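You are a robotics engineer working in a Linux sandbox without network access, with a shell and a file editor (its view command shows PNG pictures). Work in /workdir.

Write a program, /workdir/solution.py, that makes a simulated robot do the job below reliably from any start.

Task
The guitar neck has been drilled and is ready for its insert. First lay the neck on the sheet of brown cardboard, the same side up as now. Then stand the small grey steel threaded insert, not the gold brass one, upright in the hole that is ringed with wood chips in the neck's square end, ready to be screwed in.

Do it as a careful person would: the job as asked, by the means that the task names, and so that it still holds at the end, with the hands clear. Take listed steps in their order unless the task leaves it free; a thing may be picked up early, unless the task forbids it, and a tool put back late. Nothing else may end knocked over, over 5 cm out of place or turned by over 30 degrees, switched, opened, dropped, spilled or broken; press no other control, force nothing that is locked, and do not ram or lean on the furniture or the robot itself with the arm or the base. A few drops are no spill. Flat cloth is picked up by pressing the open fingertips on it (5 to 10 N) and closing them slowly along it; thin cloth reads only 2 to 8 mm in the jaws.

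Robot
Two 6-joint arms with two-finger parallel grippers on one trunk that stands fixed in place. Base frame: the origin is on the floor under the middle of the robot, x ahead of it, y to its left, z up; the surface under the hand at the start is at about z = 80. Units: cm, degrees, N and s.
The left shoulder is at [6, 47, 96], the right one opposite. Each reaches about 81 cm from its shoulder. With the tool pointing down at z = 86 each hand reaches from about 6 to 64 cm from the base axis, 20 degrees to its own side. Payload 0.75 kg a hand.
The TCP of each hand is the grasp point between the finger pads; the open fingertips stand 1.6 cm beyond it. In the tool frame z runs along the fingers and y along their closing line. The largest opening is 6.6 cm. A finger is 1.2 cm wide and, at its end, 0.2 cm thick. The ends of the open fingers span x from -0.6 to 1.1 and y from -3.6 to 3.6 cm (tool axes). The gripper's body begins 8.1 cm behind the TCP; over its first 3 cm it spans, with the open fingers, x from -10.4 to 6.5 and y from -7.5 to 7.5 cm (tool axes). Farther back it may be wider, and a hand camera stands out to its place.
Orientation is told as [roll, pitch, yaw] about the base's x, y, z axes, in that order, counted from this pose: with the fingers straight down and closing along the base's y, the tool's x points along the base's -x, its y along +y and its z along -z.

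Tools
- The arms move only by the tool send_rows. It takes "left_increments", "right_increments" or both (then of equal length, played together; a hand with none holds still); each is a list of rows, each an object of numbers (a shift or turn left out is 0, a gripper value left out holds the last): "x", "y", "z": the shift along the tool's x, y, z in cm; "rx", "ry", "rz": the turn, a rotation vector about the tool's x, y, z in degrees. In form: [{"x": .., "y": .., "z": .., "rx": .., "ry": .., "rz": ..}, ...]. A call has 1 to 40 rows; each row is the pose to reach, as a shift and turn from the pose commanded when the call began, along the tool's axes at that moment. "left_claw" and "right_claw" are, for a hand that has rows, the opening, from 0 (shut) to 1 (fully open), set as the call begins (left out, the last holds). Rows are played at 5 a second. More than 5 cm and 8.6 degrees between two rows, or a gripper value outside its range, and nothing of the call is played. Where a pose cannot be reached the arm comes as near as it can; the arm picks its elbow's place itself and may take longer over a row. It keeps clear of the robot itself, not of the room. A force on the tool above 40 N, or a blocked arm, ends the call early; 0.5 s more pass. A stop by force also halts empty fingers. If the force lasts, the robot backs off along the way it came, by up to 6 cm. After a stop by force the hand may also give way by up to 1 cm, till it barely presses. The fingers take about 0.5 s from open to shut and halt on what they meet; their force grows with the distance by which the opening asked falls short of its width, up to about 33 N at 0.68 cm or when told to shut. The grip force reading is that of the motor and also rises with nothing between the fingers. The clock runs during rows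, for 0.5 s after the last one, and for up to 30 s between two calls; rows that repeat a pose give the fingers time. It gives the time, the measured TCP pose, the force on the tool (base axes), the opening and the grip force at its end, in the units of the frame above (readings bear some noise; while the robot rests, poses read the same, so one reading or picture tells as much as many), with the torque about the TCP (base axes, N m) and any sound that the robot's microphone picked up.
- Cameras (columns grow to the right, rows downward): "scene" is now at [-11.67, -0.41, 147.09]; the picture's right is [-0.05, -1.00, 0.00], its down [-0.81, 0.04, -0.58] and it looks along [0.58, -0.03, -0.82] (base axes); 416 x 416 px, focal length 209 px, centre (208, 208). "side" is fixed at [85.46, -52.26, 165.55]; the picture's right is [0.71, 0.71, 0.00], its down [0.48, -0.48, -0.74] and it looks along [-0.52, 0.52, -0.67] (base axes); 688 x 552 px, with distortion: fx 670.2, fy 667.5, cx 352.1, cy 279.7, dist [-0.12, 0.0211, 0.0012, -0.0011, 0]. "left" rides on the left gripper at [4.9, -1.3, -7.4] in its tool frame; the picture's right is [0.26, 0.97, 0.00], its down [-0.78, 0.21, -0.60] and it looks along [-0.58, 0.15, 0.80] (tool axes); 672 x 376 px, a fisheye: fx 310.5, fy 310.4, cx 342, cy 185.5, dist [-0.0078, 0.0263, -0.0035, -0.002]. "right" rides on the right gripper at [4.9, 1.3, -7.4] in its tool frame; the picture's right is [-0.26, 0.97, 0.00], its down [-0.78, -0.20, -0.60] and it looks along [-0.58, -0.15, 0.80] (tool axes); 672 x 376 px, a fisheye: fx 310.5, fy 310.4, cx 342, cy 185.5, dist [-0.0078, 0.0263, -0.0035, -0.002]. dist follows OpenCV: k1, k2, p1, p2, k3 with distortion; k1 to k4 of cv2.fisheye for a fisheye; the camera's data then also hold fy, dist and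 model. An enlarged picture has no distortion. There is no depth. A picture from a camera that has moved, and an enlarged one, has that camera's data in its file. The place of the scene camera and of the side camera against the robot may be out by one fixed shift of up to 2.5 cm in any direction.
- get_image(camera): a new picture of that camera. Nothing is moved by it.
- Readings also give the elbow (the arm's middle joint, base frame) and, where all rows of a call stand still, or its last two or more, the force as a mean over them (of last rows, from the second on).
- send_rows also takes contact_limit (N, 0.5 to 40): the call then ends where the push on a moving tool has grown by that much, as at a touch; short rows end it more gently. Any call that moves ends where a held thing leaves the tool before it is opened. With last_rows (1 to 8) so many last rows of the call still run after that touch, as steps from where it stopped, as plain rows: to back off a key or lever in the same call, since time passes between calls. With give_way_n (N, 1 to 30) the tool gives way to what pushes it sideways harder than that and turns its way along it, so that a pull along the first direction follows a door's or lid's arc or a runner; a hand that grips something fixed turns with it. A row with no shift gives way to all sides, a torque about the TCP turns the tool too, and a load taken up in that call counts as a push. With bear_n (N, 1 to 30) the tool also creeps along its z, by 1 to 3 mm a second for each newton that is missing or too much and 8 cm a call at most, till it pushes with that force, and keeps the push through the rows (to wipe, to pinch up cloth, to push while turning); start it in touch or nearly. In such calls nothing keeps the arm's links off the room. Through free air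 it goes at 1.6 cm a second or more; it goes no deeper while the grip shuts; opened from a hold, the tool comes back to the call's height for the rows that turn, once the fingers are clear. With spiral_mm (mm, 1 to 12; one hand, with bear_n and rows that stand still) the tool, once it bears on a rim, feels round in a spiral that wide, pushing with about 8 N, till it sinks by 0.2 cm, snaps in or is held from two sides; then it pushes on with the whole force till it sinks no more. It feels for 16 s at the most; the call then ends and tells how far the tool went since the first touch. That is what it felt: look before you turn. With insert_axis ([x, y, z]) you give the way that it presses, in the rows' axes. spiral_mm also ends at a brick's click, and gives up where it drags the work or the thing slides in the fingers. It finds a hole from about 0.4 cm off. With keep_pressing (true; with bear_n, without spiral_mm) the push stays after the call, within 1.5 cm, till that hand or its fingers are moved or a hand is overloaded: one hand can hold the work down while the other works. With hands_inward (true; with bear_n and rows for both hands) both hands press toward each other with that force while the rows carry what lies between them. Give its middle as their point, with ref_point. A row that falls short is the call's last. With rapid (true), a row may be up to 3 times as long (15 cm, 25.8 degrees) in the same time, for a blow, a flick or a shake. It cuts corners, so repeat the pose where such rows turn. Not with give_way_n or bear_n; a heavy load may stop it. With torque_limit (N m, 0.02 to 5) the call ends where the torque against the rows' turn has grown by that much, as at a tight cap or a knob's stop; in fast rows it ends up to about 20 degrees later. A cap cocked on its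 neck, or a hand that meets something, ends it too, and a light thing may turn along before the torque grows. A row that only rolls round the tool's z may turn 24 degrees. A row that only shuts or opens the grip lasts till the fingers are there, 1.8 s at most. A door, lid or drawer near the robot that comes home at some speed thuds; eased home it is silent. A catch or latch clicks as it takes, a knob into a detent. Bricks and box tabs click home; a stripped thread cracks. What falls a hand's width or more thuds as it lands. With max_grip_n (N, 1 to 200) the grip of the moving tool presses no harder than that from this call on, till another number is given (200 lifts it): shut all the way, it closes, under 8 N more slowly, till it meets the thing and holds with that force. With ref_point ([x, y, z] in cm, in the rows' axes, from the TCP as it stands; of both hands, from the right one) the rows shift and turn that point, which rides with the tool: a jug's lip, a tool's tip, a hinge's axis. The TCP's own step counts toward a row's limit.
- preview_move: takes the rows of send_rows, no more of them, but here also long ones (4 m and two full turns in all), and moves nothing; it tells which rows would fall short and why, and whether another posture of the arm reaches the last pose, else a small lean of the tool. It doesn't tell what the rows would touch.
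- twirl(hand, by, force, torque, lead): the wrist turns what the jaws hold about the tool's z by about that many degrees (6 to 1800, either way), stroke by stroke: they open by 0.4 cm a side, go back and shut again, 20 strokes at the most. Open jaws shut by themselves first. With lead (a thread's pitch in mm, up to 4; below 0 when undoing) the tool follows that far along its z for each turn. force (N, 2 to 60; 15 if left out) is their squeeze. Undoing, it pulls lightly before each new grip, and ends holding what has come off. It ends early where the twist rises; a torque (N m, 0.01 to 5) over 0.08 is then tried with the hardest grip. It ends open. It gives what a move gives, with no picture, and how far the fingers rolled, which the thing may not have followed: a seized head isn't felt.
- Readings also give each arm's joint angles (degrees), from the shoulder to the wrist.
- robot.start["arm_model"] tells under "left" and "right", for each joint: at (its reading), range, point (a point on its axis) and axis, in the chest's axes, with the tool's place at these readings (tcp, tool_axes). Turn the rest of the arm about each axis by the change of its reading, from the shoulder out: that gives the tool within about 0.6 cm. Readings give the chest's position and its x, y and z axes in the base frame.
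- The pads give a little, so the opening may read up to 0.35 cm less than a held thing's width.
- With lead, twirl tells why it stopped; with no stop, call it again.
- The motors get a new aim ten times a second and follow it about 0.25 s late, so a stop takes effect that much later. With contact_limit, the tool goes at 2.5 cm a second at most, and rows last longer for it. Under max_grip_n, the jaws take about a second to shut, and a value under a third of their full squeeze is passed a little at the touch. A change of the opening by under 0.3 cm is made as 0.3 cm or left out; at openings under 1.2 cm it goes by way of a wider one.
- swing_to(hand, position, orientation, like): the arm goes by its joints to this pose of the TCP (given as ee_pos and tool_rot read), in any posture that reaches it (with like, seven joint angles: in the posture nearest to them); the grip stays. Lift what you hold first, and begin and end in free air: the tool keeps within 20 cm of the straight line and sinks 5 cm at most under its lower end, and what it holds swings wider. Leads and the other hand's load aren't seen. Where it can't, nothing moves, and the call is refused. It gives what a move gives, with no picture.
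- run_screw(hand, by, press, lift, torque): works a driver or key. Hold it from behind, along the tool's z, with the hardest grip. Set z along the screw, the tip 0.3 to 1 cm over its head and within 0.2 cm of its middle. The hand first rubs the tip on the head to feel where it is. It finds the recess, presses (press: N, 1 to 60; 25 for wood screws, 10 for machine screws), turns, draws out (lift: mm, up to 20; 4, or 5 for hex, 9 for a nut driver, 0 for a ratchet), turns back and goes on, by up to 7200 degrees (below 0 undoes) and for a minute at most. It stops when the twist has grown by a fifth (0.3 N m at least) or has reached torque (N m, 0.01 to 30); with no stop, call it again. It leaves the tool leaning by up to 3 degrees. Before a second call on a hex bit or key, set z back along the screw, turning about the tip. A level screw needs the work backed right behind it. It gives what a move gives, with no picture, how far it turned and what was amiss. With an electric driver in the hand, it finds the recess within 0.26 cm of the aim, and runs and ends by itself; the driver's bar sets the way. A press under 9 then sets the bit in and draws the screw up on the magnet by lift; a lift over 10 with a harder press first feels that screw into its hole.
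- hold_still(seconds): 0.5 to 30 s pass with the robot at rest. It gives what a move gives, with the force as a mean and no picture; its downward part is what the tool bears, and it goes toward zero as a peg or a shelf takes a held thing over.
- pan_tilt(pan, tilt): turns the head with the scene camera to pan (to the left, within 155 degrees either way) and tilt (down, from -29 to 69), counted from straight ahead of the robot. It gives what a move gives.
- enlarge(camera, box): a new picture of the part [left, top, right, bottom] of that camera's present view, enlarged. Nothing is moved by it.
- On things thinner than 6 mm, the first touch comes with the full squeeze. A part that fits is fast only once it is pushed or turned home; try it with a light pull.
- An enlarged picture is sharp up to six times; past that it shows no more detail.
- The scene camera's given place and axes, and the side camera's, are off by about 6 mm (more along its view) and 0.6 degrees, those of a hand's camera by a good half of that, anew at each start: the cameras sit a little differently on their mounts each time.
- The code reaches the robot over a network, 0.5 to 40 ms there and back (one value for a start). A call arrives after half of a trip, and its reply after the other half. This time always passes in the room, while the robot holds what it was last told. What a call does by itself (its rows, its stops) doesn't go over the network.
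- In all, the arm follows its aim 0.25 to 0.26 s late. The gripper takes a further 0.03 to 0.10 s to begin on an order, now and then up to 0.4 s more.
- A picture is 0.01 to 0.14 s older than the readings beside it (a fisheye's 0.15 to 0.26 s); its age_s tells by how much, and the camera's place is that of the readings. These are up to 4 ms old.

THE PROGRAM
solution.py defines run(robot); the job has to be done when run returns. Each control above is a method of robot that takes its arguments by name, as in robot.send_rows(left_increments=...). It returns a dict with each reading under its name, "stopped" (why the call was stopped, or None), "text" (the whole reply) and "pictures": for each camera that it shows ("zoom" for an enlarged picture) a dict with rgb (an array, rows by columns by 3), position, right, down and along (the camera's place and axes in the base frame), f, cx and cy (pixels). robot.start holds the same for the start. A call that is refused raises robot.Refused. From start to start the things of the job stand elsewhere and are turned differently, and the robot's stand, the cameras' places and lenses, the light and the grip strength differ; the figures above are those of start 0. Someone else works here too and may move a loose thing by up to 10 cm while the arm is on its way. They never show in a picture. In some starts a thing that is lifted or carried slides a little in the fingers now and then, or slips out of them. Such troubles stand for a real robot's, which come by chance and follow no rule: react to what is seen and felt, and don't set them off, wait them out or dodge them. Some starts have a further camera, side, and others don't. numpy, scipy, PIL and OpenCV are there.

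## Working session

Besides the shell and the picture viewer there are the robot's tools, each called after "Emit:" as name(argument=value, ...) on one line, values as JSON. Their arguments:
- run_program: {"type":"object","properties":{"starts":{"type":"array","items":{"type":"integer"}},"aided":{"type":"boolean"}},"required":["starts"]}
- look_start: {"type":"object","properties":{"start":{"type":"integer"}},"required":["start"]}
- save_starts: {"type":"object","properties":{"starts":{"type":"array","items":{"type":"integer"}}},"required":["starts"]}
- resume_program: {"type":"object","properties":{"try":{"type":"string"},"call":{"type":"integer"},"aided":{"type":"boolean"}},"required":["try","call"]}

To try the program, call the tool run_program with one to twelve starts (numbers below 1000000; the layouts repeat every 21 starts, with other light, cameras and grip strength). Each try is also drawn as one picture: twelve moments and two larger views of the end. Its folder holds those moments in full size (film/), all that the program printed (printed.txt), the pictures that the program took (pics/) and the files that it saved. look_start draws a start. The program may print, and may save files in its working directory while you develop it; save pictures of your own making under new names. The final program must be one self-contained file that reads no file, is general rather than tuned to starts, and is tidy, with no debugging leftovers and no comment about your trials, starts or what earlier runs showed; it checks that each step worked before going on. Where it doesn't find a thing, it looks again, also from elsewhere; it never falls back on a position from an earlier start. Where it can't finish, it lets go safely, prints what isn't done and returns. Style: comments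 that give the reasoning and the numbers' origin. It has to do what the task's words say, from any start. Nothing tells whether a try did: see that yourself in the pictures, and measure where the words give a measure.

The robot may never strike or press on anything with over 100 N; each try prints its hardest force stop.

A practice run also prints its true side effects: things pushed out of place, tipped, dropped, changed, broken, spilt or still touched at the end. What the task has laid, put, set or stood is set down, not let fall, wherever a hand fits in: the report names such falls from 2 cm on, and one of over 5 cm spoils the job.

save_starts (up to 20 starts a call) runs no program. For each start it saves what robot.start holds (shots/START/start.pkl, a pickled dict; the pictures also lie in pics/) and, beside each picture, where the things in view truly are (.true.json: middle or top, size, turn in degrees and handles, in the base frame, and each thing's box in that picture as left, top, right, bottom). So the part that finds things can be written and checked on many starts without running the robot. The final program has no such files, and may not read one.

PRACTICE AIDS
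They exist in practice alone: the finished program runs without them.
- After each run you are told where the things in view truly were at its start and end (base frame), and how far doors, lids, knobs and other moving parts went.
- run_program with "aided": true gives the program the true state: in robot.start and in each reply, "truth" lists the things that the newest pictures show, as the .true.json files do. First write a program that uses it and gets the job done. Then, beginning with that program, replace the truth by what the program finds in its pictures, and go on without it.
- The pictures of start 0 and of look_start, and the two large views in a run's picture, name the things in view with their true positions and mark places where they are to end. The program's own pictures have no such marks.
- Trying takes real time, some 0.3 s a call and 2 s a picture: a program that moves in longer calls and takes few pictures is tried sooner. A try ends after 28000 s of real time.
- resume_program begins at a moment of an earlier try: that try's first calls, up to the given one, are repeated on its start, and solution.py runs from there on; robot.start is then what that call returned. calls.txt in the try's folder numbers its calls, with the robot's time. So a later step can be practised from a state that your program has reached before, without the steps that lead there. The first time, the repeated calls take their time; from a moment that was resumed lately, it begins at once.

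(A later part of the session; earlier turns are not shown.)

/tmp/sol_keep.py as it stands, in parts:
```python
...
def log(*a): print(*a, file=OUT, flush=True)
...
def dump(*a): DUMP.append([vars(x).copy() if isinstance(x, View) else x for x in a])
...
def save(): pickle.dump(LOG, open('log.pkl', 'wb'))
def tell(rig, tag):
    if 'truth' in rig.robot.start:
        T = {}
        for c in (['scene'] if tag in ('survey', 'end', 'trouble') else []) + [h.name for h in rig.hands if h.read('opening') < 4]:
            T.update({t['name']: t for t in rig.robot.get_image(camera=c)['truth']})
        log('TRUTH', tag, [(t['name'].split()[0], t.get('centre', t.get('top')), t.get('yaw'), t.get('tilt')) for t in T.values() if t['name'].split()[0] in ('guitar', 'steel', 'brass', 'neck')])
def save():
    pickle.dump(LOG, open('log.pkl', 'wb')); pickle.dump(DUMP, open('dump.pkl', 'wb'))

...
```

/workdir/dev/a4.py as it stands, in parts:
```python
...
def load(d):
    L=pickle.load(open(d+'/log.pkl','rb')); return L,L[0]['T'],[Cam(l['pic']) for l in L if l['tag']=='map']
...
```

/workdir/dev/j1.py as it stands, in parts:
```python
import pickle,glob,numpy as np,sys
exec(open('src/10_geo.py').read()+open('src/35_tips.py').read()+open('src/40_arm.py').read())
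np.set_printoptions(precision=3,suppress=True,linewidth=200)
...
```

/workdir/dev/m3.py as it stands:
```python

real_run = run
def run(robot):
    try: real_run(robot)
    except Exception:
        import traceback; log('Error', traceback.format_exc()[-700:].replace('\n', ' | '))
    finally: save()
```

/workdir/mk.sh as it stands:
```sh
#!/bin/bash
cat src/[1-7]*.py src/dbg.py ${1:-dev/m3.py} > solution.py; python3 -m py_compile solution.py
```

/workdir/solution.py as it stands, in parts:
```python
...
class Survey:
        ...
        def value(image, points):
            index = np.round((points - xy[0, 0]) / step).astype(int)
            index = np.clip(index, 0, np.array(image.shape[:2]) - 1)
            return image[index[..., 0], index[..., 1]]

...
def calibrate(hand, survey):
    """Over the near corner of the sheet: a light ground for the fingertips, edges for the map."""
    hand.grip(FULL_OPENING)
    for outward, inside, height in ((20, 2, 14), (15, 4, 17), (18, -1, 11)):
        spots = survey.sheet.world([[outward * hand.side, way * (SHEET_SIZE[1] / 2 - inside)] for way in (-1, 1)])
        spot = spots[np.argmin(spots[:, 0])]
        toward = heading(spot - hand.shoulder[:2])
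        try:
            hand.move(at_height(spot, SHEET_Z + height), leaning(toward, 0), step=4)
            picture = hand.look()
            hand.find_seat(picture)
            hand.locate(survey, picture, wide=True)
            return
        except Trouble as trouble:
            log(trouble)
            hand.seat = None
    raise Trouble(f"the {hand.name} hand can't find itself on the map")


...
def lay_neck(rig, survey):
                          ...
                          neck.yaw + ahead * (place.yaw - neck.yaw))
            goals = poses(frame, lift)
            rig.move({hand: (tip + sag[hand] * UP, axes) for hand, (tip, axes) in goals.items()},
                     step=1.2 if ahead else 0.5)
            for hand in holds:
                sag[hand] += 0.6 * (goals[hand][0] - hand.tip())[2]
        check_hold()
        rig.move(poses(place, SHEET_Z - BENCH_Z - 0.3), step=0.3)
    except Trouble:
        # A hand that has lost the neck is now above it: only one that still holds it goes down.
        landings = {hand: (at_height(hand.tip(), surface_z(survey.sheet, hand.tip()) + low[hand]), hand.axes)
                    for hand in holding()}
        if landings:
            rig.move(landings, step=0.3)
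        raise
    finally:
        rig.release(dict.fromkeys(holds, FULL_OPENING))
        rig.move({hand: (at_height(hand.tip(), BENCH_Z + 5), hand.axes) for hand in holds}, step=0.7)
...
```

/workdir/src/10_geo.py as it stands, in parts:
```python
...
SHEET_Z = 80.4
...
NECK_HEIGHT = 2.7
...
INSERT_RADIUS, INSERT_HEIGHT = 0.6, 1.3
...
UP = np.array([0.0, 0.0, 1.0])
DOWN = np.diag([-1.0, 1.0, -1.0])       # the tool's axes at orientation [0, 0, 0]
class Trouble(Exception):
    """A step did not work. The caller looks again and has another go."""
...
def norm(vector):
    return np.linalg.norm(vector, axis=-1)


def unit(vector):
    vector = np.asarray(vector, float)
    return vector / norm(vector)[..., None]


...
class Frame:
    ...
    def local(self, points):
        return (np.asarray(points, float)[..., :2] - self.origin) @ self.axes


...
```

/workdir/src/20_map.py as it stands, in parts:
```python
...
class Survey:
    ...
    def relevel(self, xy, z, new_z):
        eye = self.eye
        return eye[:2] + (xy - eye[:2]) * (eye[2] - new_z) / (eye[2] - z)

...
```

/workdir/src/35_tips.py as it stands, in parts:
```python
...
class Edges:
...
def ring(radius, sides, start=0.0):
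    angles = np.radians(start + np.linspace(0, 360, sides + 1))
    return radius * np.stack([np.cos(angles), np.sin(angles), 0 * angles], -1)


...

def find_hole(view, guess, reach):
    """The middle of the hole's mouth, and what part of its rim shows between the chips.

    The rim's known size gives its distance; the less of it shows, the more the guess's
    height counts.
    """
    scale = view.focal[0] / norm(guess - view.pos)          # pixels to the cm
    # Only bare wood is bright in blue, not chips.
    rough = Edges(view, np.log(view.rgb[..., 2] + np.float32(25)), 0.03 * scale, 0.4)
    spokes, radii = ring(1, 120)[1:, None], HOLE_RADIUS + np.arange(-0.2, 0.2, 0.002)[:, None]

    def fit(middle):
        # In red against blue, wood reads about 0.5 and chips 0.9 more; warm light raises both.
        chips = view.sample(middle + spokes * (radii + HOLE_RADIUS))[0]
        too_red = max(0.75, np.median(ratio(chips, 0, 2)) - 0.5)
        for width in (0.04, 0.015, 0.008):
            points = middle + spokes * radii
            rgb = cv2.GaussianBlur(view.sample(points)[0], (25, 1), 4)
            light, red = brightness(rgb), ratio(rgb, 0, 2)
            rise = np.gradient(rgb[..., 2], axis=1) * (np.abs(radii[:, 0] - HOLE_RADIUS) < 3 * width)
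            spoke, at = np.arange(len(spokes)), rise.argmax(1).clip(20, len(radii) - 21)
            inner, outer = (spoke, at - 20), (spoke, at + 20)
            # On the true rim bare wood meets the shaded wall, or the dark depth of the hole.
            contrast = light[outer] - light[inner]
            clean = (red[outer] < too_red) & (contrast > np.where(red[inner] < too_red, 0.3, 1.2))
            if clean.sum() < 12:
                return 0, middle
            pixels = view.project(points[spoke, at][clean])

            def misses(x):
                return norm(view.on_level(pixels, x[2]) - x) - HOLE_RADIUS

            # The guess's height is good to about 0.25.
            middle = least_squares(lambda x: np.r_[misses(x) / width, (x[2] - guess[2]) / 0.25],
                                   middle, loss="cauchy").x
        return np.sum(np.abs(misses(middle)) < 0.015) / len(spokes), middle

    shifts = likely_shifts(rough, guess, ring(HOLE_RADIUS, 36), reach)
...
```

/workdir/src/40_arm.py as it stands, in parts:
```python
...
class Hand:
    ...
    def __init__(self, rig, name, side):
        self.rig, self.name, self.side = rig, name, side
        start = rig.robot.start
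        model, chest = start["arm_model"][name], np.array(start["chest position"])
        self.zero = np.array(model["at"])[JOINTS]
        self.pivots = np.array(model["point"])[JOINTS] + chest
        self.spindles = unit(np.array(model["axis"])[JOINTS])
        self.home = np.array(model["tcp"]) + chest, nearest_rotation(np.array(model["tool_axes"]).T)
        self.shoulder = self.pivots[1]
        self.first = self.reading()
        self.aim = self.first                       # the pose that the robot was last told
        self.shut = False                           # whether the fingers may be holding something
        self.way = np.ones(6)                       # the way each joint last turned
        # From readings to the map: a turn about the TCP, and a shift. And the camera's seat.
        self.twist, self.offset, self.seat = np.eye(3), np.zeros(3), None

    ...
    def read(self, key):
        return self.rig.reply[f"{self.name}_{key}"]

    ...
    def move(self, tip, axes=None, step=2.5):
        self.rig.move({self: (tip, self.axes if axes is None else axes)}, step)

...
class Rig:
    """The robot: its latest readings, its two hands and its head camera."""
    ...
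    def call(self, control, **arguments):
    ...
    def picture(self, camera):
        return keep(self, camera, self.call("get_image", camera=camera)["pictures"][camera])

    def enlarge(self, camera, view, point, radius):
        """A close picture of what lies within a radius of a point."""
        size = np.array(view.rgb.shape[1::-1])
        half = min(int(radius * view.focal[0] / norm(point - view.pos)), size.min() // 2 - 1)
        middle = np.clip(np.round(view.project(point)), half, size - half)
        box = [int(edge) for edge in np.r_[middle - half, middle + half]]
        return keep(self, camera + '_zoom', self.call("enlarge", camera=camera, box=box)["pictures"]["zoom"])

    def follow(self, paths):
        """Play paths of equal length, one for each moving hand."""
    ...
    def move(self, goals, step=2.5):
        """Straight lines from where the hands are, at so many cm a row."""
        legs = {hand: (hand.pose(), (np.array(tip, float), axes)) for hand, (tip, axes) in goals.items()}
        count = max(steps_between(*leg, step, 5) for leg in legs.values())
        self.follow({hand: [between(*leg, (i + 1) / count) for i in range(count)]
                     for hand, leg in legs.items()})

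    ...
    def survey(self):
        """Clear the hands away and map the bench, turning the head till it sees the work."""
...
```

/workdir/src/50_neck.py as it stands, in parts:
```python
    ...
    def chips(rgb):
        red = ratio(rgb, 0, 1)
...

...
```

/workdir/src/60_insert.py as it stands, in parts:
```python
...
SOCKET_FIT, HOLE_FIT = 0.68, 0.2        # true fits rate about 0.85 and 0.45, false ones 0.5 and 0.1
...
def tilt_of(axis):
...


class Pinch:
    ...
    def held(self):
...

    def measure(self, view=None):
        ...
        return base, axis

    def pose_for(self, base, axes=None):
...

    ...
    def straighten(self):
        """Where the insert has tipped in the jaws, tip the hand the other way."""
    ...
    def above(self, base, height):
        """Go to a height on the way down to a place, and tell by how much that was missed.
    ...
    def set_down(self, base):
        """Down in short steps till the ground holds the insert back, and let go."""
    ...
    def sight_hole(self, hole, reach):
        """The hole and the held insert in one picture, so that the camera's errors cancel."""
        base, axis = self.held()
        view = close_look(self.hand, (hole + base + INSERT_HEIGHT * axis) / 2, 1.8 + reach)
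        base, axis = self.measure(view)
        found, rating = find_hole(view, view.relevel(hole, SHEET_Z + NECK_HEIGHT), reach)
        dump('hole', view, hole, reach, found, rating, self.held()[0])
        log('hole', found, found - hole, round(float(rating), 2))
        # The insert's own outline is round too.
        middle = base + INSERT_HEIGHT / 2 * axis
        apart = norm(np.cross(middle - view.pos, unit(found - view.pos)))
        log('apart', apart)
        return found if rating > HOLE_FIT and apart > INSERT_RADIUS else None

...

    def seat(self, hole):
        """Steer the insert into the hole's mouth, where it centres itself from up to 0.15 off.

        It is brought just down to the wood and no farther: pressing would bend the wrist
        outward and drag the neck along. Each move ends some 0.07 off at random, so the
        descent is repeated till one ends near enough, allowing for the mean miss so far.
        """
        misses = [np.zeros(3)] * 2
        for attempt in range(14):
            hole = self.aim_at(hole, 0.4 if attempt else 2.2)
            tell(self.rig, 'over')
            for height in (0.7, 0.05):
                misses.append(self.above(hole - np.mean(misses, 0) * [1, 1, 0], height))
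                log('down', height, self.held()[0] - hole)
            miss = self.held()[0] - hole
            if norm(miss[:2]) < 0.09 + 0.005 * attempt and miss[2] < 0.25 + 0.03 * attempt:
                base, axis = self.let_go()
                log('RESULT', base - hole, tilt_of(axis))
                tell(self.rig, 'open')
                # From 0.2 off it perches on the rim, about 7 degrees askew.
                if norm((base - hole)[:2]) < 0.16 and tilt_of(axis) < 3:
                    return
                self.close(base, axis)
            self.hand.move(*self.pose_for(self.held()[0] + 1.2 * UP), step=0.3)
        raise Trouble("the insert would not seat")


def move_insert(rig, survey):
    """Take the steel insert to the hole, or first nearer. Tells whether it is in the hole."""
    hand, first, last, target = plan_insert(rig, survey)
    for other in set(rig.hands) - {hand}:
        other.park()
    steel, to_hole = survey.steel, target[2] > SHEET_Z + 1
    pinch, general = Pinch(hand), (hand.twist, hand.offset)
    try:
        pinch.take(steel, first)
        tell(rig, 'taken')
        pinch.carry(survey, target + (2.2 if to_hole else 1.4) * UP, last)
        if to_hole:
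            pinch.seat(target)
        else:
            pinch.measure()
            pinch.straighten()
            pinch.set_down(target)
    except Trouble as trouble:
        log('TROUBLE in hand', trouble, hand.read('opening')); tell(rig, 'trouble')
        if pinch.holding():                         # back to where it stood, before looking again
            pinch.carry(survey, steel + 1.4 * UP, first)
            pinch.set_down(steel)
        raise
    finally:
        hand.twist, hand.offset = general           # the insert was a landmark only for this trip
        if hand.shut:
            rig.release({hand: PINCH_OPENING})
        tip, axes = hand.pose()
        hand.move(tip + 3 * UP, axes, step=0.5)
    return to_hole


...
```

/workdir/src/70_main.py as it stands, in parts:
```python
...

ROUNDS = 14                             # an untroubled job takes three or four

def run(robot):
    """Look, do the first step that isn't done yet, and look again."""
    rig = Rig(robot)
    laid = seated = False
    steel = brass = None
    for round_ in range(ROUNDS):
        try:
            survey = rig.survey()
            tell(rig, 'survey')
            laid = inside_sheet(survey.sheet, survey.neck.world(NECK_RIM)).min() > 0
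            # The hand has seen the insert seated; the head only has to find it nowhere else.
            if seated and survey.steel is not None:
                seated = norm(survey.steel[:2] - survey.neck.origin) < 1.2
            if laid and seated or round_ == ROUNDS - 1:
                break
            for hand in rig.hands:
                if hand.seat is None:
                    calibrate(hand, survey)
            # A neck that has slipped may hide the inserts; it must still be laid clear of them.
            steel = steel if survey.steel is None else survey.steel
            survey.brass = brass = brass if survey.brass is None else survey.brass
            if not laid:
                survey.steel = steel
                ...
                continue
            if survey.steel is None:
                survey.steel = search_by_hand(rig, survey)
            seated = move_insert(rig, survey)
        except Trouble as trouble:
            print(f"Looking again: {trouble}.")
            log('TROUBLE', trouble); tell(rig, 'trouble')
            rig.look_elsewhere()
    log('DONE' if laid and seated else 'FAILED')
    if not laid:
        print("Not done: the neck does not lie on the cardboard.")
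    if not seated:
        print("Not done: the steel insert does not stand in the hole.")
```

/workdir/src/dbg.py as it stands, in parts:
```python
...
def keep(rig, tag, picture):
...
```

```bash
cd /workdir; cp -r src dev/src_037; python3 - <<'E'
import re
p='src/35_tips.py'; s=open(p).read()
s=s.replace('''def find_hole(view, guess, reach):
    """The middle of the hole's mouth, and what part of its rim shows between the chips.
''','''def find_hole(view, guess, reach, insert):
    """The middle of the hole's mouth, and what part of its rim shows between the chips.
''')
s=s.replace('''        return np.sum(np.abs(misses(middle)) < 0.015) / len(spokes), middle
''','''        # The outline of the insert, whose middle is given, is round too.
        apart = norm(np.cross(insert - view.pos, unit(middle - view.pos))) > INSERT_RADIUS
        return apart * np.sum(np.abs(misses(middle)) < 0.015) / len(spokes), middle
''')
open(p,'w').write(s)
p='src/60_insert.py'; s=open(p).read()
old=s[s.index("        found, rating = find_hole(view"):s.index("    def seat(self, hole):")]
new='''        found, rating = find_hole(view, view.relevel(hole, SHEET_Z + NECK_HEIGHT), reach,
                                  base + INSERT_HEIGHT / 2 * axis)
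        dump('hole', view, hole, reach, found, rating, self.held()[0])
        log('hole', found, found - hole, round(float(rating), 2))
        return found if rating > HOLE_FIT else None

    def brush(self, hole, radius):
        """Sweep loose chips off the hole's rim with the insert's foot, just clear of the wood."""
        self.above(hole, 0.4)
        self.rig.follow({self.hand: [self.pose_for(spot) for spot in hole + 0.4 * UP + ring(radius, 16)]})
        log('brush', self.held()[0] - hole); tell(self.rig, 'brush')

    def aim_at(self, hole, reach):
        """Sight the hole from higher and lower till two looks agree; lower, the insert hides it."""
        last, blanks = None, 0
        for height in (2.2, 1.7, 2.1, 1.6, 2.5, 1.8, 2.5, 1.8, 2.2, 1.7):
            self.above(hole, height)
            found = self.sight_hole(hole, reach)
            self.straighten()
            if found is not None:
                if last is not None and norm((found - last)[:2]) < 0.1:
                    return (found + last) / 2
                hole, last, reach = found, found if reach < 1 else None, 0.4
            elif last is None:
                reach, blanks = 2.2, blanks + 1
                if blanks in (2, 4, 6):
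                    self.brush(hole, 0.15 * blanks)
        raise Trouble("the hole is not to be seen")

'''
s=s.replace(old,new)
open(p,'w').write(s)
E
cat > dev/m5.py <<'E'

real_run = run
class Proxy:
    def __init__(s, r):
        s.r = r; s.start = pickle.load(open('/workdir/shots/%d/start.pkl' % START, 'rb'))
        if 'truth' in r.start: s.start['truth'] = []
    def __getattr__(s, k): return getattr(s.r, k)
real_init = Rig.__init__
def init(self, robot):
    real_init(self, robot)
    self.reply = robot.r.start
    for h in self.hands:
        h.aim, h.axes = (np.array([27.0, 48.0 * h.side, 110.0]), DOWN), DOWN
Rig.__init__ = init
def run(robot):
    try: real_run(Proxy(robot))
    except Exception:
        import traceback; log('Error', traceback.format_exc()[-700:].replace('\n', ' | '))
    finally: save()
START = 2
E
./mk.sh dev/m5.py; ls shots/2
```

```text
pics
start.pkl
```

```bash
cd /workdir; python3 - <<'E'
p='src/60_insert.py'; s=open(p).read()
s=s.replace('''            found = self.sight_hole(hole, reach)
            self.straighten()
''','''            found = self.sight_hole(hole, reach)
''')
s=s.replace('''                    self.brush(hole, 0.15 * blanks)
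''','''                    self.brush(hole, 0.15 * blanks)
            self.straighten()
''')
open(p,'w').write(s)
E
./mk.sh dev/m5.py
```

```text
(no output)
```

Emit:
resume_program(try="037_start2", call=128, aided=true)

```text
start 2: the program ran to its end; ended at 891 s after 682 calls; force stops 0; side effects: none; picture: runs/038_start2/film.png
truly, at the start (base frame, cm): guitar neck middle [23.9, 39.6, 81.3], turned 89.0 degrees; cardboard sheet middle [55.6, 5.2, 80.2], turned 92.0 degrees; steel threaded insert middle [46.9, -4.1, 81.0], turned 92.0 degrees; neck heel hole top [23.7, 13.3, 80.9], turned 89.0 degrees; brass threaded insert middle [46.6, 5.9, 81.0], turned 92.0 degrees; black neck bolt middle [35.0, 65.0, 83.6], turned -90.0 degrees; mahogany trial block middle [35.0, 65.0, 81.4], turned -90.0 degrees; long hex key middle [48.3, 70.0, 81.0], turned -90.0 degrees
truly, at the end (base frame, cm): guitar neck middle [53.5, 9.8, 81.7], turned 82.0 degrees; cardboard sheet middle [55.6, 5.2, 80.2], turned 92.0 degrees; steel threaded insert middle [49.7, -16.2, 83.7], turned 109.0 degrees; neck heel hole top [49.7, -16.2, 81.3], turned 82.0 degrees; black neck bolt middle [35.0, 65.0, 83.6], turned -90.0 degrees; mahogany trial block middle [35.0, 65.0, 81.4], turned -90.0 degrees; plywood board middle [62.6, -55.1, 97.8], turned -90.0 degrees; grip mat middle [63.5, -56.5, 97.2], its own corners [[50.2, -36.0, 97.2], [50.2, -76.1, 97.2], [71.0, -77.4, 97.2], [80.0, -36.0, 97.2]], 100% lying open; drill chuck middle [65.0, -55.0, 118.1], turned to 0.0 degrees (shut 0.0, open 360.0); long hex key middle [48.3, 70.0, 81.0], turned -90.0 degrees; drill press table middle [64.5, -55.6, 95.4], slid to 0.0 (shut 0.0, open 4.0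); quill lock lever middle [63.9, -47.5, 128.0], turned to 70.0 degrees (shut 0.0, open 70.0); drill quill middle [65.0, -55.0, 128.9], slid to 0.0 (shut 0.0, open 6.0); vise jaw middle [20.8, 83.0, 85.8], slid to 8.0 (shut 0.0, open 9.0)
truly, parts that move: vise jaw slides from 0 (shut) to 90 (open) mm: 80 at the start, 80 to 80 on the way, 80 at the end; drill press switch turns from -25 (shut) to 25 (open) degrees: -25 at the start, -25 to -25 on the way, -25 at the end; drill chuck turns from 0 (shut) to 360 (open) degrees: 0 at the start, 0 to 0 on the way, 0 at the end; drill press table slides from 0 (shut) to 40 (open) mm: 0 at the start, 0 to 0 on the way, 0 at the end; quill lock lever turns from 0 (shut) to 70 (open) degrees: 70 at the start, 70 to 70 on the way, 70 at the end; drill quill slides from 0 (shut) to 60 (open) mm: 0 at the start, 0 to 0 on the way, 0 at the end; vise handle turns from 0 (shut) to 8100 (open) degrees: 7200 at the start, 7200 to 7200 on the way, 7200 at the end; right bench drawer slides from 0 (shut) to 340 (open) mm: 0 at the start, 0 to 0 on the way, 0 at the end
Looking again: the hole is not to be seen.
Not done: the steel insert does not stand in the hole.
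```

```bash
cd /workdir; grep -n "TROUBLE\|^hole\|STOP\|survey\|brush\|RESULT\|down\|Error\|FAILED" runs/038_start2/log.txt | cut -c1-190 | head -120
```

```text
1:survey neck [ 50.37 -14.79] 83.48707911087511 sheet [55.09  7.31] 91.5 steel [45.93 -4.09 80.4 ] [45.69  6.25 80.4 ] 0.9872824431344192
2:TRUTH survey [('guitar', [54.0, 9.9, 81.7], 84.0, 0), ('steel', [47.0, -4.1, 81.0], 92.0, 0), ('neck', [51.3, -16.3, 81.3], 84.0, None)]
34:hole [ 51.77 -14.09  83.3 ] [1.4 0.7 0.2] 0.07
38:hole [ 49.99 -14.16  83.67] [-0.37  0.63  0.57] 0.08
41:brush [0.28 0.01 0.32]
42:TRUTH brush [('guitar', [54.0, 9.9, 81.7], 84.0, 0), ('steel', [51.5, -14.8, 84.2], 80.0, 0), ('neck', [51.3, -16.3, 81.3], 84.0, None), ('brass', [46.6, 5.9, 81.0], 92.0, 0)]
46:hole [ 50.49 -13.66  83.1 ] [0.12 1.13 0.  ] 0.0
50:hole [ 50.84 -13.45  82.38] [ 0.47  1.34 -0.72] 0.05
53:brush [0.65 0.07 0.44]
54:TRUTH brush [('guitar', [54.0, 9.9, 81.7], 84.0, 0), ('steel', [51.8, -14.8, 84.3], 80.0, 1), ('neck', [51.3, -16.3, 81.3], 84.0, None), ('brass', [46.6, 5.9, 81.0], 92.0, 0)]
58:hole [ 49.44 -14.09  84.15] [-0.93  0.71  1.05] 0.09
62:hole [ 50.21 -13.58  82.75] [-0.16  1.22 -0.35] 0.11
65:brush [0.89 0.05 0.36]
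66:TRUTH brush [('guitar', [54.0, 9.9, 81.7], 84.0, 0), ('steel', [52.1, -14.8, 83.9], 81.0, 1), ('neck', [51.3, -16.3, 81.3], 84.0, None), ('brass', [46.6, 5.9, 81.0], 92.0, 0)]
70:hole [ 50.15 -16.33  83.38] [-0.22 -1.54  0.28] 0.13
74:hole [ 50.35 -16.3   83.11] [-0.02 -1.51  0.01] 0.12
78:hole [ 50.31 -16.3   83.18] [-0.05 -1.51  0.08] 0.12
83:hole [ 51.1  -13.84  83.43] [0.74 0.95 0.33] 0.1
84:TROUBLE in hand the hole is not to be seen 1.11
96:TROUBLE the hole is not to be seen
99:survey neck [ 50.16 -15.11] 83.57062165809725 sheet [54.73  7.07] 91.0 steel [45.6  -4.31 80.4 ] [45.45  5.96 80.4 ] 1.0384638645270365
100:TRUTH survey [('guitar', [54.0, 9.9, 81.7], 84.0, 0), ('steel', [46.9, -4.1, 81.0], 92.0, 0), ('neck', [51.3, -16.3, 81.3], 84.0, None)]
121:hole [ 49.98 -16.67  83.18] [-0.18 -1.56  0.08] 0.17
125:hole [ 49.97 -16.67  83.15] [-0.19 -1.56  0.05] 0.14
128:brush [0.3  0.13 0.37]
129:TRUTH brush [('guitar', [54.0, 9.9, 81.7], 84.0, 0), ('steel', [51.7, -14.7, 84.2], 81.0, 1), ('neck', [51.3, -16.3, 81.3], 84.0, None), ('brass', [46.6, 5.9, 81.0], 92.0, 0)]
133:hole [ 49.97 -16.66  83.23] [-0.19 -1.55  0.13] 0.31
137:hole [ 49.99 -16.65  83.13] [ 0.02  0.01 -0.09] 0.19
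141:hole [ 49.96 -16.69  83.25] [-0.02 -0.04  0.02] 0.23
145:hole [ 49.95 -16.65  83.14] [-0.    0.04 -0.12] 0.21
149:hole [ 49.98 -16.67  83.18] [ 0.03 -0.02  0.04] 0.22
152:down 0.7 [ 0.09 -0.01  0.59]
154:down 0.05 [-0.    0.02 -0.05]
158:RESULT [ 0.08  0.06 -0.13] 0.5580474518894109
162:survey neck [ 50.15 -15.13] 83.55850010699578 sheet [54.7  6.9] 91.5 steel [ 50.13 -16.84  83.1 ] [45.44  5.97 80.4 ] 1.032916839421894
163:TRUTH survey [('guitar', [54.0, 9.9, 81.7], 84.0, 0), ('steel', [51.3, -16.3, 83.7], 88.0, 0), ('neck', [51.2, -16.3, 81.3], 84.0, None)]
184:hole [ 50.05 -16.81  83.1 ] [-0.1  -1.68 -0.  ] 0.52
188:hole [ 50.02 -16.84  83.18] [-0.04 -0.03  0.08] 0.46
192:hole [ 50.01 -16.84  83.2 ] [-0.    0.    0.02] 0.48
195:down 0.7 [0.12 0.02 0.66]
197:down 0.05 [-0.12  0.08 -0.02]
202:hole [ 49.63 -16.8   83.16] [-0.39  0.03 -0.03] 0.5
206:hole [ 49.61 -16.76  83.17] [-0.01  0.04  0.01] 0.54
209:down 0.7 [0.08 0.15 0.6 ]
211:down 0.05 [ 0.08  0.04 -0.04]
215:RESULT [-0.04  0.02 -0.06] 0.2588111645054967
219:survey neck [ 49.67 -15.02] 82.82243677654523 sheet [54.73  7.07] 91.0 steel [ 49.56 -16.85  83.1 ] [45.44  5.97 80.4 ] 1.0356462381744298
220:TRUTH survey [('guitar', [53.8, 10.0, 81.7], 83.0, 0), ('steel', [50.7, -16.2, 83.7], 85.0, 0), ('neck', [50.7, -16.2, 81.3], 83.0, None)]
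241:hole [ 49.5  -16.81  83.11] [-0.17 -1.79  0.01] 0.6
245:hole [ 49.48 -16.84  83.19] [-0.02 -0.02  0.08] 0.62
249:hole [ 49.5  -16.82  83.15] [ 0.02  0.02 -0.04] 0.6
252:down 0.7 [0.06 0.02 0.55]
254:down 0.05 [-0.05  0.01 -0.05]
258:RESULT [-0.09 -0.02 -0.05] 0.06152818455128141
262:survey neck [ 49.57 -14.99] 82.66697311174809 sheet [54.73  7.07] 91.0 steel [ 49.44 -16.83  83.1 ] [45.43  5.99 80.4 ] 1.0258008411483324
263:TRUTH survey [('guitar', [53.8, 10.0, 81.7], 83.0, 0), ('steel', [50.6, -16.2, 83.7], 85.0, 0), ('neck', [50.6, -16.2, 81.3], 83.0, None)]
284:hole [ 49.36 -16.86  83.14] [-0.22 -1.86  0.04] 0.61
288:hole [ 49.32 -16.88  83.22] [-0.03 -0.03  0.07] 0.61
292:hole [ 49.32 -16.83  83.23] [-0.    0.05  0.01] 0.6
295:down 0.7 [0.04 0.09 0.61]
297:down 0.05 [-0.08 -0.04 -0.08]
301:RESULT [-0.11 -0.03 -0.09] 0.24808036245812812
305:survey neck [ 49.37 -15.01] 82.34051368666333 sheet [54.73  6.87] 91.0 steel [ 49.28 -16.9   83.1 ] [45.44  5.98 80.4 ] 1.0212710400795133
306:TRUTH survey [('guitar', [53.7, 9.9, 81.7], 83.0, 0), ('steel', [50.4, -16.2, 83.7], 84.0, 0), ('neck', [50.4, -16.2, 81.3], 83.0, None)]
327:hole [ 49.4  -16.91  83.15] [ 0.03 -1.9   0.05] 0.64
331:hole [ 49.34 -16.89  83.2 ] [-0.05  0.02  0.06] 0.6
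335:hole [ 49.35 -16.93  83.24] [ 0.01 -0.04  0.04] 0.61
338:down 0.7 [0.11 0.07 0.67]
340:down 0.05 [-0.02 -0.01 -0.01]
344:RESULT [ 0.05  0.03 -0.09] 0.13295723874153498
348:survey neck [ 49.42 -15.03] 82.4274202977823 sheet [54.73  7.07] 91.0 steel [ 49.33 -16.87  83.1 ] [45.42  5.98 80.4 ] 1.0234433809235677
349:TRUTH survey [('guitar', [53.7, 9.9, 81.7], 83.0, 0), ('steel', [50.5, -16.2, 83.7], 85.0, 0), ('neck', [50.5, -16.2, 81.3], 83.0, None)]
370:hole [ 49.2  -16.99  83.17] [-0.22 -1.96  0.07] 0.64
374:hole [ 49.17 -16.98  83.19] [-0.02  0.01  0.01] 0.57
378:hole [ 49.19 -16.98  83.23] [0.02 0.   0.04] 0.59
381:down 0.7 [0.08 0.07 0.63]
383:down 0.05 [-0.03  0.12  0.04]
388:hole [ 49.02 -16.91  83.21] [-0.16  0.07  0.  ] 0.62
392:hole [ 49.01 -16.89  83.19] [-0.02  0.02 -0.02] 0.58
395:down 0.7 [0.05 0.03 0.62]
397:down 0.05 [ 0.01 -0.03  0.02]
401:RESULT [-0.02 -0.   -0.06] 0.3467472759815109
405:survey neck [ 49.13 -15.02] 81.91295356619587 sheet [54.73  6.87] 91.0 steel [ 49.02 -16.85  83.1 ] [45.44  5.99 80.4 ] 1.0213468926868488
406:TRUTH survey [('guitar', [53.7, 9.9, 81.7], 82.0, 0), ('steel', [50.2, -16.2, 83.7], 95.0, 0), ('neck', [50.2, -16.2, 81.3], 82.0, None)]
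427:hole [ 49.   -16.97  83.11] [-0.13 -1.96  0.01] 0.59
431:hole [ 48.96 -16.98  83.14] [-0.04 -0.01  0.03] 0.55
435:hole [ 48.93 -16.98  83.17] [-0.03  0.    0.02] 0.59
438:down 0.7 [0.02 0.08 0.55]
440:down 0.05 [-0.04  0.01  0.  ]
444:RESULT [-0.01  0.06 -0.08] 0.22797766747361742
448:survey neck [ 49.05 -15.09] 81.78951658612702 sheet [54.73  6.87] 91.0 steel [ 48.93 -16.9   83.1 ] [45.42  5.99 80.4 ] 1.0226772157032493
449:TRUTH survey [('guitar', [53.6, 9.9, 81.7], 82.0, 0), ('steel', [50.1, -16.2, 83.7], 97.0, 0), ('neck', [50.1, -16.2, 81.3], 82.0, None)]
470:hole [ 48.95 -16.91  83.1 ] [-0.1  -1.82 -0.  ] 0.61
474:hole [ 48.89 -16.93  83.12] [-0.05 -0.02  0.02] 0.6
478:hole [ 48.92 -16.92  83.14] [0.02 0.01 0.02] 0.62
481:down 0.7 [0.02 0.11 0.7 ]
483:down 0.05 [ 0.06 -0.05  0.01]
487:RESULT [ 0.09 -0.02 -0.06] 0.3875555375107282
491:survey neck [ 49.08 -15.17] 81.83660982391446 sheet [54.73  6.87] 91.0 steel [ 49.02 -16.97  83.1 ] [45.42  5.98 80.4 ] 1.0327249517528465
492:TRUTH survey [('guitar', [53.7, 9.8, 81.7], 82.0, 0), ('steel', [50.2, -16.3, 83.7], 104.0, 0), ('neck', [50.1, -16.3, 81.3], 82.0, None)]
513:hole [ 49.09 -17.1   83.07] [ 0.01 -1.92 -0.03] 0.65
517:hole [ 49.03 -17.1   83.16] [-0.06  0.    0.09] 0.64
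521:hole [ 49.02 -17.08  83.19] [-0.01  0.01  0.03] 0.64
524:down 0.7 [0.   0.14 0.59]
526:down 0.05 [0.07 0.03 0.02]
530:RESULT [ 0.04  0.01 -0.11] 0.320913309342108
534:survey neck [ 49.19 -15.22] 82.00133491195598 sheet [54.73  6.87] 91.0 steel [ 49.09 -17.08  83.1 ] [45.42  5.98 80.4 ] 1.0339721793626329
535:TRUTH survey [('guitar', [53.7, 9.7, 81.7], 82.0, 0), ('steel', [50.2, -16.4, 83.7], 106.0, 0), ('neck', [50.2, -16.4, 81.3], 82.0, None)]
556:hole [ 49.02 -16.99  83.21] [-0.17 -1.77  0.11] 0.63
560:hole [ 48.95 -17.02  83.27] [-0.06 -0.03  0.06] 0.61
564:hole [ 48.99 -17.    83.28] [0.04 0.02 0.01] 0.59
567:down 0.7 [0.06 0.06 0.64]
569:down 0.05 [-0.01  0.04 -0.01]
573:RESULT [-0.04  0.03 -0.1 ] 0.14879471645427225
577:survey neck [ 49.   -15.21] 81.72734378331599 sheet [54.73  6.87] 91.0 steel [ 48.86 -17.02  83.1 ] [45.41  5.99 80.4 ] 1.034463333981018
578:TRUTH survey [('guitar', [53.6, 9.7, 81.7], 82.0, 0), ('steel', [50.1, -16.3, 83.7], 108.0, 0), ('neck', [50.1, -16.4, 81.3], 82.0, None)]
599:hole [ 48.91 -17.06  83.08] [-0.09 -1.84 -0.02] 0.65
603:hole [ 48.84 -17.08  83.17] [-0.07 -0.03  0.09] 0.67
607:hole [ 48.87 -17.09  83.17] [ 0.03 -0.01  0.  ] 0.64
610:down 0.7 [ 0.08 -0.02  0.65]
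```

```bash
cd /workdir; python3 - <<'E'
p='src/60_insert.py'; s=open(p).read()
s=s.replace('''                if norm((base - hole)[:2]) < 0.16 and tilt_of(axis) < 3:
                    return
''','''                if norm((base - hole)[:2]) < 0.16 and tilt_of(axis) < 3:
                    return base
''')
s=s.replace('''    """Take the steel insert to the hole, or first nearer. Tells whether it is in the hole."""''',
'''    """Take the steel insert to the hole, or first nearer. Once seated: its place on the neck."""''')
s=s.replace('''        if to_hole:
            pinch.seat(target)
        else:
            pinch.measure()
            pinch.straighten()
            pinch.set_down(target)
''','''        if to_hole:
            return survey.neck.local(pinch.seat(target))
        pinch.measure()
        pinch.straighten()
        pinch.set_down(target)
        return None
''')
s=s.replace('''        hand.move(tip + 3 * UP, axes, step=0.5)
    return to_hole
''','''        hand.move(tip + 3 * UP, axes, step=0.5)
''')
open(p,'w').write(s)
p='src/70_main.py'; s=open(p).read()
s=s.replace('''    laid = seated = False
    steel = brass = None
''','''    laid, seated, steel, brass = False, None, None, None
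''')
s=s.replace('''            if seated and survey.steel is not None:
                seated = norm(survey.steel[:2] - survey.neck.origin) < 1.2
            if laid and seated or round_ == ROUNDS - 1:
''','''            if seated is not None and survey.steel is not None:
                seated = seated if norm(survey.neck.local(survey.steel) - seated) < 1.2 else None
            if laid and seated is not None or round_ == ROUNDS - 1:
''')
s=s.replace("log('DONE' if laid and seated else","log('DONE' if laid and seated is not None else")
s=s.replace("    if not seated:\n","    if seated is None:\n")
s=s.replace("ROUNDS = 14 ","ROUNDS = 18 ")
open(p,'w').write(s)
import pickle
L=pickle.load(open('runs/037_start2/log.pkl','rb'))
z=L[0]['pic']['position'][2]; print(z,(z-82.7)*(1-1/1.0261307))
p='dev/m5.py'; s=open(p).read()
s=s.replace("    for h in self.hands:","    self.head_drop = %.3f\n    for h in self.hands:"%((z-82.7)*(1-1/1.0261307)))
open(p,'w').write(s)
E
./mk.sh dev/m5.py
```

```text
147.83 1.658553331461575
```

Emit:
resume_program(try="037_start2", call=128, aided=true)

```text
start 2: the program ran to its end; ended at 283 s after 72 calls; force stops 0; side effects: none; picture: runs/039_start2/film.png
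truly, at the start (base frame, cm): guitar neck middle [23.9, 39.6, 81.3], turned 89.0 degrees; cardboard sheet middle [55.6, 5.2, 80.2], turned 92.0 degrees; steel threaded insert middle [46.9, -4.1, 81.0], turned 92.0 degrees; neck heel hole top [23.7, 13.3, 80.9], turned 89.0 degrees; brass threaded insert middle [46.6, 5.9, 81.0], turned 92.0 degrees; black neck bolt middle [35.0, 65.0, 83.6], turned -90.0 degrees; mahogany trial block middle [35.0, 65.0, 81.4], turned -90.0 degrees; long hex key middle [48.3, 70.0, 81.0], turned -90.0 degrees
truly, at the end (base frame, cm): guitar neck middle [54.0, 9.9, 81.7], turned 84.0 degrees; cardboard sheet middle [55.7, 5.2, 80.2], turned 92.0 degrees; steel threaded insert middle [51.2, -16.3, 83.7], turned 81.0 degrees; neck heel hole top [51.3, -16.3, 81.3], turned 84.0 degrees; black neck bolt middle [35.0, 65.0, 83.6], turned -90.0 degrees; mahogany trial block middle [35.0, 65.0, 81.4], turned -90.0 degrees; plywood board middle [62.6, -55.1, 97.8], turned -90.0 degrees; drill press switch middle [56.6, -54.3, 133.2], turned to -25.0 degrees (shut -25.0, open 25.0); grip mat middle [63.5, -56.5, 97.2], its own corners [[50.2, -36.0, 97.2], [50.2, -76.1, 97.2], [71.0, -77.4, 97.2], [80.0, -36.0, 97.2]], 100% lying open; drill chuck middle [65.0, -55.0, 118.1], turned to 0.0 degrees (shut 0.0, open 360.0); long hex key middle [48.3, 70.0, 81.0], turned -90.0 degrees; drill press table middle [64.5, -55.6, 95.4], slid to 0.0 (shut 0.0, open 4.0); quill lock lever middle [63.9, -47.5, 128.0], turned to 70.0 degrees (shut 0.0, open 70.0); drill quill middle [65.0, -55.0, 128.9], slid to 0.0 (shut 0.0, open 6.0); vise jaw middle [20.8, 83.0, 85.8], slid to 8.0 (shut 0.0, open 9.0)
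truly, parts that move: drill press switch turns from -25 (shut) to 25 (open) degrees: -25 at the start, -25 to -25 on the way, -25 at the end; drill chuck turns from 0 (shut) to 360 (open) degrees: 0 at the start, 0 to 0 on the way, 0 at the end; drill press table slides from 0 (shut) to 40 (open) mm: 0 at the start, 0 to 0 on the way, 0 at the end; quill lock lever turns from 0 (shut) to 70 (open) degrees: 70 at the start, 70 to 70 on the way, 70 at the end; drill quill slides from 0 (shut) to 60 (open) mm: 0 at the start, 0 to 0 on the way, 0 at the end; vise jaw slides from 0 (shut) to 90 (open) mm: 80 at the start, 80 to 80 on the way, 80 at the end; left bench drawer slides from 0 (shut) to 340 (open) mm: 0 at the start, 0 to 0 on the way, 0 at the end
```

```bash
cd /workdir; d=$(ls -d runs/* | tail -1); echo $d; grep -n "TROUBLE\|^hole\|STOP\|survey\|brush\|RESULT\|down\|Error\|FAILED\|DONE" $d/log.txt | cut -c1-190 | head -50
```

```text
runs/039_start2
1:survey neck [ 47.98 -16.15] 83.66418133568985 sheet [52.54  5.44] 91.5 steel [43.82 -3.95 80.4 ] [43.57  6.02 80.4 ] 0.9622862289716054
2:TRUTH survey [('guitar', [54.0, 9.9, 81.7], 84.0, 0), ('steel', [47.0, -4.1, 81.0], 92.0, 0), ('neck', [51.3, -16.3, 81.3], 84.0, None)]
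31:hole [ 48.07 -14.    83.45] [0.08 2.16 0.35] 0.08
35:hole [ 48.04 -13.97  83.49] [0.06 2.18 0.39] 0.1
38:brush [0.34 0.12 0.37]
39:TRUTH brush [('guitar', [54.0, 9.9, 81.7], 84.0, 0), ('steel', [51.3, -16.2, 84.3], 79.0, 0), ('neck', [51.3, -16.3, 81.3], 84.0, None), ('brass', [46.6, 5.9, 81.0], 92.0, 0)]
43:hole [ 48.19 -16.18  83.04] [ 0.2  -0.03 -0.06] 0.75
47:hole [ 48.14 -16.19  83.06] [-0.05 -0.01  0.02] 0.76
51:hole [ 48.17 -16.19  83.09] [0.03 0.01 0.03] 0.74
54:down 0.7 [0.12 0.12 0.59]
56:down 0.05 [-0.    0.05 -0.02]
60:RESULT [ 0.01  0.04 -0.07] 0.19621431721078617
64:survey neck [ 47.98 -16.15] 83.66321555005433 sheet [52.54  5.44] 91.5 steel [ 47.81 -16.01  83.1 ] [43.57  6.02 80.4 ] 1.0172051373678717
65:TRUTH survey [('guitar', [54.0, 9.9, 81.7], 84.0, 0), ('steel', [51.2, -16.3, 83.7], 81.0, 0), ('neck', [51.3, -16.3, 81.3], 84.0, None)]
66:DONE
```

```bash
cd /workdir; python3 - <<'E'
import glob,re,numpy as np
out=[]
for f in sorted(glob.glob('runs/0[23]*/log.txt')):
    L=open(f).readlines()
    h=[l for l in L if l.startswith('hole ')]
    s=[l for l in L if l.startswith('survey neck')]
    if not h or int(f[5:8])<26: continue
    n=[float(x) for x in re.findall(r'-?\d+\.\d*',h[0])]
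    sc=[float(l.split()[-1]) for l in s]
    out.append('%s %.2f %.2f r%.2f s%s'%(f[5:-8].replace('start',''),n[3],n[4],n[6],' '.join('%.3f'%x for x in sc[:3])))
for i in range(0,len(out),2): print(' | '.join(o.ljust(52) for o in out[i:i+2]))
E
```

```text
026_11 -0.23 -0.34 r0.50 s1.037 0.999 0.997          | 027_32 0.07 0.08 r0.62 s1.037 1.008 1.009           
028_0 -0.01 0.27 r0.46 s1.028 1.015 1.014            | 028_1 -0.77 0.28 r0.55 s1.017 1.017 1.018           
028_10 -0.13 0.34 r0.54 s1.017 1.022 1.022           | 028_13 -0.23 -0.17 r0.51 s1.022 1.004 1.005         
028_14 -0.03 -0.11 r0.60 s1.025 1.007 1.007          | 028_5 0.25 -0.21 r0.42 s1.026 1.010 0.988           
028_7 -0.22 0.01 r0.44 s1.022 1.003 0.992            | 028_8 -0.57 -0.20 r0.44 s1.016 1.004 0.990          
028_9 -0.25 0.11 r0.44 s1.011 1.015 1.000            | 029_2 0.38 0.04 r0.61 s1.027 0.999 1.001            
030_15 -0.02 -0.24 r0.46 s1.041 0.999 1.000          | 030_16 -0.60 1.12 r0.28 s1.006 1.000 0.985          
030_17 -0.14 -0.34 r0.48 s1.010 1.012 1.013          | 030_18 0.34 -0.01 r0.36 s1.012 1.008 1.008          
030_19 0.97 -0.17 r0.48 s1.050 0.988 0.993           | 030_20 0.21 -0.02 r0.57 s1.042 0.996 0.997          
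030_23 0.32 0.02 r0.49 s1.022 1.002 1.000            | 030_33 0.60 -0.21 r0.47 s1.002 0.997 0.988          
030_44 0.12 -0.38 r0.39 s1.026 1.015 1.016           | 030_45 0.39 -0.25 r0.41 s1.029 1.004 0.992          
031_44 -0.12 -0.39 r0.42 s1.026 1.014 0.993          | 032_100 -0.07 0.58 r0.47 s1.019 1.005 1.005         
032_101 0.16 -0.02 r0.51 s1.003 1.005 1.004          | 032_103 -0.00 0.10 r0.46 s1.005 1.010 1.039         
032_105 -0.03 0.18 r0.53 s1.011 0.999 1.004          | 032_106 0.39 0.03 r0.41 s1.009 0.998 0.990          
032_107 0.00 0.04 r0.49 s1.021 1.000 0.981           | 032_108 -0.54 0.07 r0.57 s1.010 1.004 1.005         
032_109 0.14 0.06 r0.47 s1.017 1.011 1.009           | 032_110 -0.15 1.97 r0.00 s1.026 1.010 0.994         
032_111 -0.40 0.39 r0.46 s1.015 1.007 1.010          | 034_102 0.29 -0.04 r0.41 s1.024 1.006 1.004         
034_104 -0.32 0.23 r0.60 s1.005 1.005 1.005          | 034_111 -0.47 0.33 r0.42 s1.014 1.000 1.011         
036_101 -0.01 -0.24 r0.00 s1.003 1.001 1.001         | 036_107 0.09 0.09 r0.53 s1.021 1.000 0.983          
037_101 0.08 -0.11 r0.55 s1.003 1.002 1.006          | 037_105 -0.06 0.36 r0.35 s1.011 0.999 1.000         
037_111 -0.41 0.33 r0.62 s1.014 1.016 1.019          | 037_2 0.01 2.14 r0.09 s1.026 1.004 1.002            
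038_2 1.40 0.70 r0.07 s0.987 1.038 1.033             | 039_2 0.08 2.16 r0.08 s0.962 1.017                  
```

```bash
cd /workdir; cat > dev/final.py <<'E'
"""Build the clean solution.py: the sources without their debugging statements."""
import ast, glob, re, sys
text = ''.join(open(f).read() for f in sorted(glob.glob('src/[1-7]*.py')))
lines = text.split('\n'); drop = set()
def debug(n):
    if isinstance(n, ast.Expr) and isinstance(n.value, ast.Call) and getattr(n.value.func, 'id', '') in ('log', 'tell', 'dump', 'keep'):
        return True
    return isinstance(n, ast.For) and all(debug(b) for b in n.body)
for n in ast.walk(ast.parse(text)):
    if debug(n): drop |= set(range(n.lineno - 1, n.end_lineno))
out = '\n'.join(l for i, l in enumerate(lines) if i not in drop)
assert not re.search(r'(?<![\w.])(log|tell|dump|keep)\(', out)
compile(out, 'x', 'exec')
open(sys.argv[1] if len(sys.argv) > 1 else 'solution.py', 'w').write(out)
print(len(out.split('\n')), 'lines;', sum(len(l) > 100 for l in out.split('\n')), 'over 100')
E
python3 - <<'E'
p='/workdir/src/40_arm.py'; s=open(p).read()
s=s.replace('''        return keep(self, camera, self.call("get_image", camera=camera)["pictures"][camera])''','''        return self.call("get_image", camera=camera)["pictures"][camera]''')
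s=s.replace('''        return keep(self, camera + '_zoom', self.call("enlarge", camera=camera, box=box)["pictures"]["zoom"])''','''        return self.call("enlarge", camera=camera, box=box)["pictures"]["zoom"]''')
s=s.replace('''        except Trouble as trouble:
            log(trouble)
''','''        except Trouble:
''')
open(p,'w').write(s)
p='/workdir/src/dbg.py'; s=open(p).read()
s+='''_picture, _enlarge = Rig.picture, Rig.enlarge
Rig.picture = lambda self, camera: keep(self, camera, _picture(self, camera))
Rig.enlarge = lambda self, camera, *a: keep(self, camera + '_zoom', _enlarge(self, camera, *a))
'''
open(p,'w').write(s)
E
python3 dev/final.py /tmp/clean.py; awk 'length>100{print FNR": "$0}' /tmp/clean.py; python3 -m pyflakes /tmp/clean.py 2>&1 | head; du -sh runs; df -h . | tail -1
```

```text
1439 lines; 33 over 100
197:     return sorted(map(tuple, np.argwhere((image == top) & (image > floor))), key=lambda i: -image[i])
282:             """The shaft is 0.1 to 0.3 less yellow than the bench or card beside it, but not grey."""
304:             score, hole, six = max(map(fit, holes), key=lambda found: found[0], default=(0, None, None))
344:             *_, boxes, middles = cv2.connectedComponentsWithStats((usable & (likeness > 0.55)).astype(np.uint8))
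352:                 if (0.3 if margin == 0 else 1.1) < area < 3.5 and length < 3 and margin > -12 and not tuner_hole:
358:         return feet(np.minimum(-red / 0.15, -yellow / 0.45)), feet(np.minimum(yellow / 0.3, (0.2 - red) / 0.15))
438:             jacobian, weighted = jacobian.reshape(-1, 6), (jacobian * weight[..., None]).reshape(-1, 6)
439:             change = np.linalg.solve(weighted.T @ jacobian + np.eye(6), weighted.T @ (a - b).ravel())
448:     """Where the camera truly is on the map: tries turns about the pivot and shifts, then refines."""
548:         x, scales = max(tries, key=lambda x: rough.rate(outline(x))), np.array([0.02, 0.02, 0.4, 4, 3, 3])
576:             rise = np.gradient(rgb[..., 2], axis=1) * (np.abs(radii[:, 0] - HOLE_RADIUS) < 3 * width)
597:     shown, middle = max((fit(view.relevel(guess + shift, guess[2])) for shift in shifts), key=lambda f: f[0])
605: TIP_OUTLINE = np.array([[-0.32, 0, 0.7], [-0.1, 0, 1.7], [0.92, 0, 1.7], [0.95, 0.11, 1.7], [1.29, 0.81, 0]])
734:             reply = self.rig.call("swing_to", hand=self.name, position=place.tolist(), orientation=[0, 0, 0])
769:         layers = [at_height(grid((-1, -1), (1, 1), 0.04).reshape(-1, 2), z) for z in np.arange(-1.2, 1.21, 0.1)]
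864:         legs = {hand: (hand.pose(), (np.array(tip, float), axes)) for hand, (tip, axes) in goals.items()}
964:         for insert, room in ((survey.steel, 3.2), (survey.brass, 2.6)):    # fingers go round the steel
974:                 span = np.maximum(hand.span(tips, axes), hand.span(*hold_pose(neck, hold, lean, BENCH_Z + 7)))
977:                 costs.append(0.3 * over(span, EASY_SPAN) ** 2 + 20 * over(span, MAX_SPAN) + 0.03 * lean
995:         spots = survey.sheet.world([[outward * hand.side, way * (SHEET_SIZE[1] / 2 - inside)] for way in (-1, 1)])
1018:     mapped, seen = chips(survey.colours(points)[0]), chips(hand.corrected(hand.look()).sample(points)[0])
1020:     if mapped.max() > 0.12 and (seen.max() < 0.06 or norm(points[peak(seen)] - points[peak(mapped)]) > 1.2):
1079:         landings = {hand: (at_height(hand.tip(), surface_z(survey.sheet, hand.tip()) + low[hand]), hand.axes)
1086:         rig.move({hand: (at_height(hand.tip(), BENCH_Z + 5), hand.axes) for hand in holds}, step=0.7)
1115:         obstacles.append((norm(points[:, :2] - survey.brass[:2]) - INSERT_RADIUS, SHEET_Z + INSERT_HEIGHT))
1119:     return 0.3 * max(span - EASY_SPAN, 0) ** 2 + 10 * max(span - MAX_SPAN, 0) + 14 * max(0.8 - room, 0)
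1123:     """The least awkward axes at this lean, and their cost; fingers in line with the arm are best."""
1159:         onward += 0.08 * norm(spots - steel) + 0.04 * norm(spots - hole) + 2 * (spots[:, 2] < SHEET_Z)
1161:             lean = min(range(12, 57, 2), key=lambda lean: best_pinch(hand, survey, steel, lean)[1] + 0.12 * lean)
1179:     if unit(view.pos - top) @ axis < 0.2:           # past 78 degrees its top is too thin a sliver to fit
1231:             askew = base[2] > SHEET_Z + 1 and tilt_of(axis) > 4         # it may perch on the hole's rim
1306:         self.rig.follow({self.hand: [self.pose_for(spot) for spot in hole + 0.4 * UP + ring(radius, 16)]})
1384:         poses = [(spot - 14 * axes[:, 2], axes) for axes in (leaning(-15 * hand.side, lean) for lean in range(0, 46, 5))]
python3.13: No module named pyflakes
6.8G	runs
/dev/vda        252G  8.4G   73G  11% /
```

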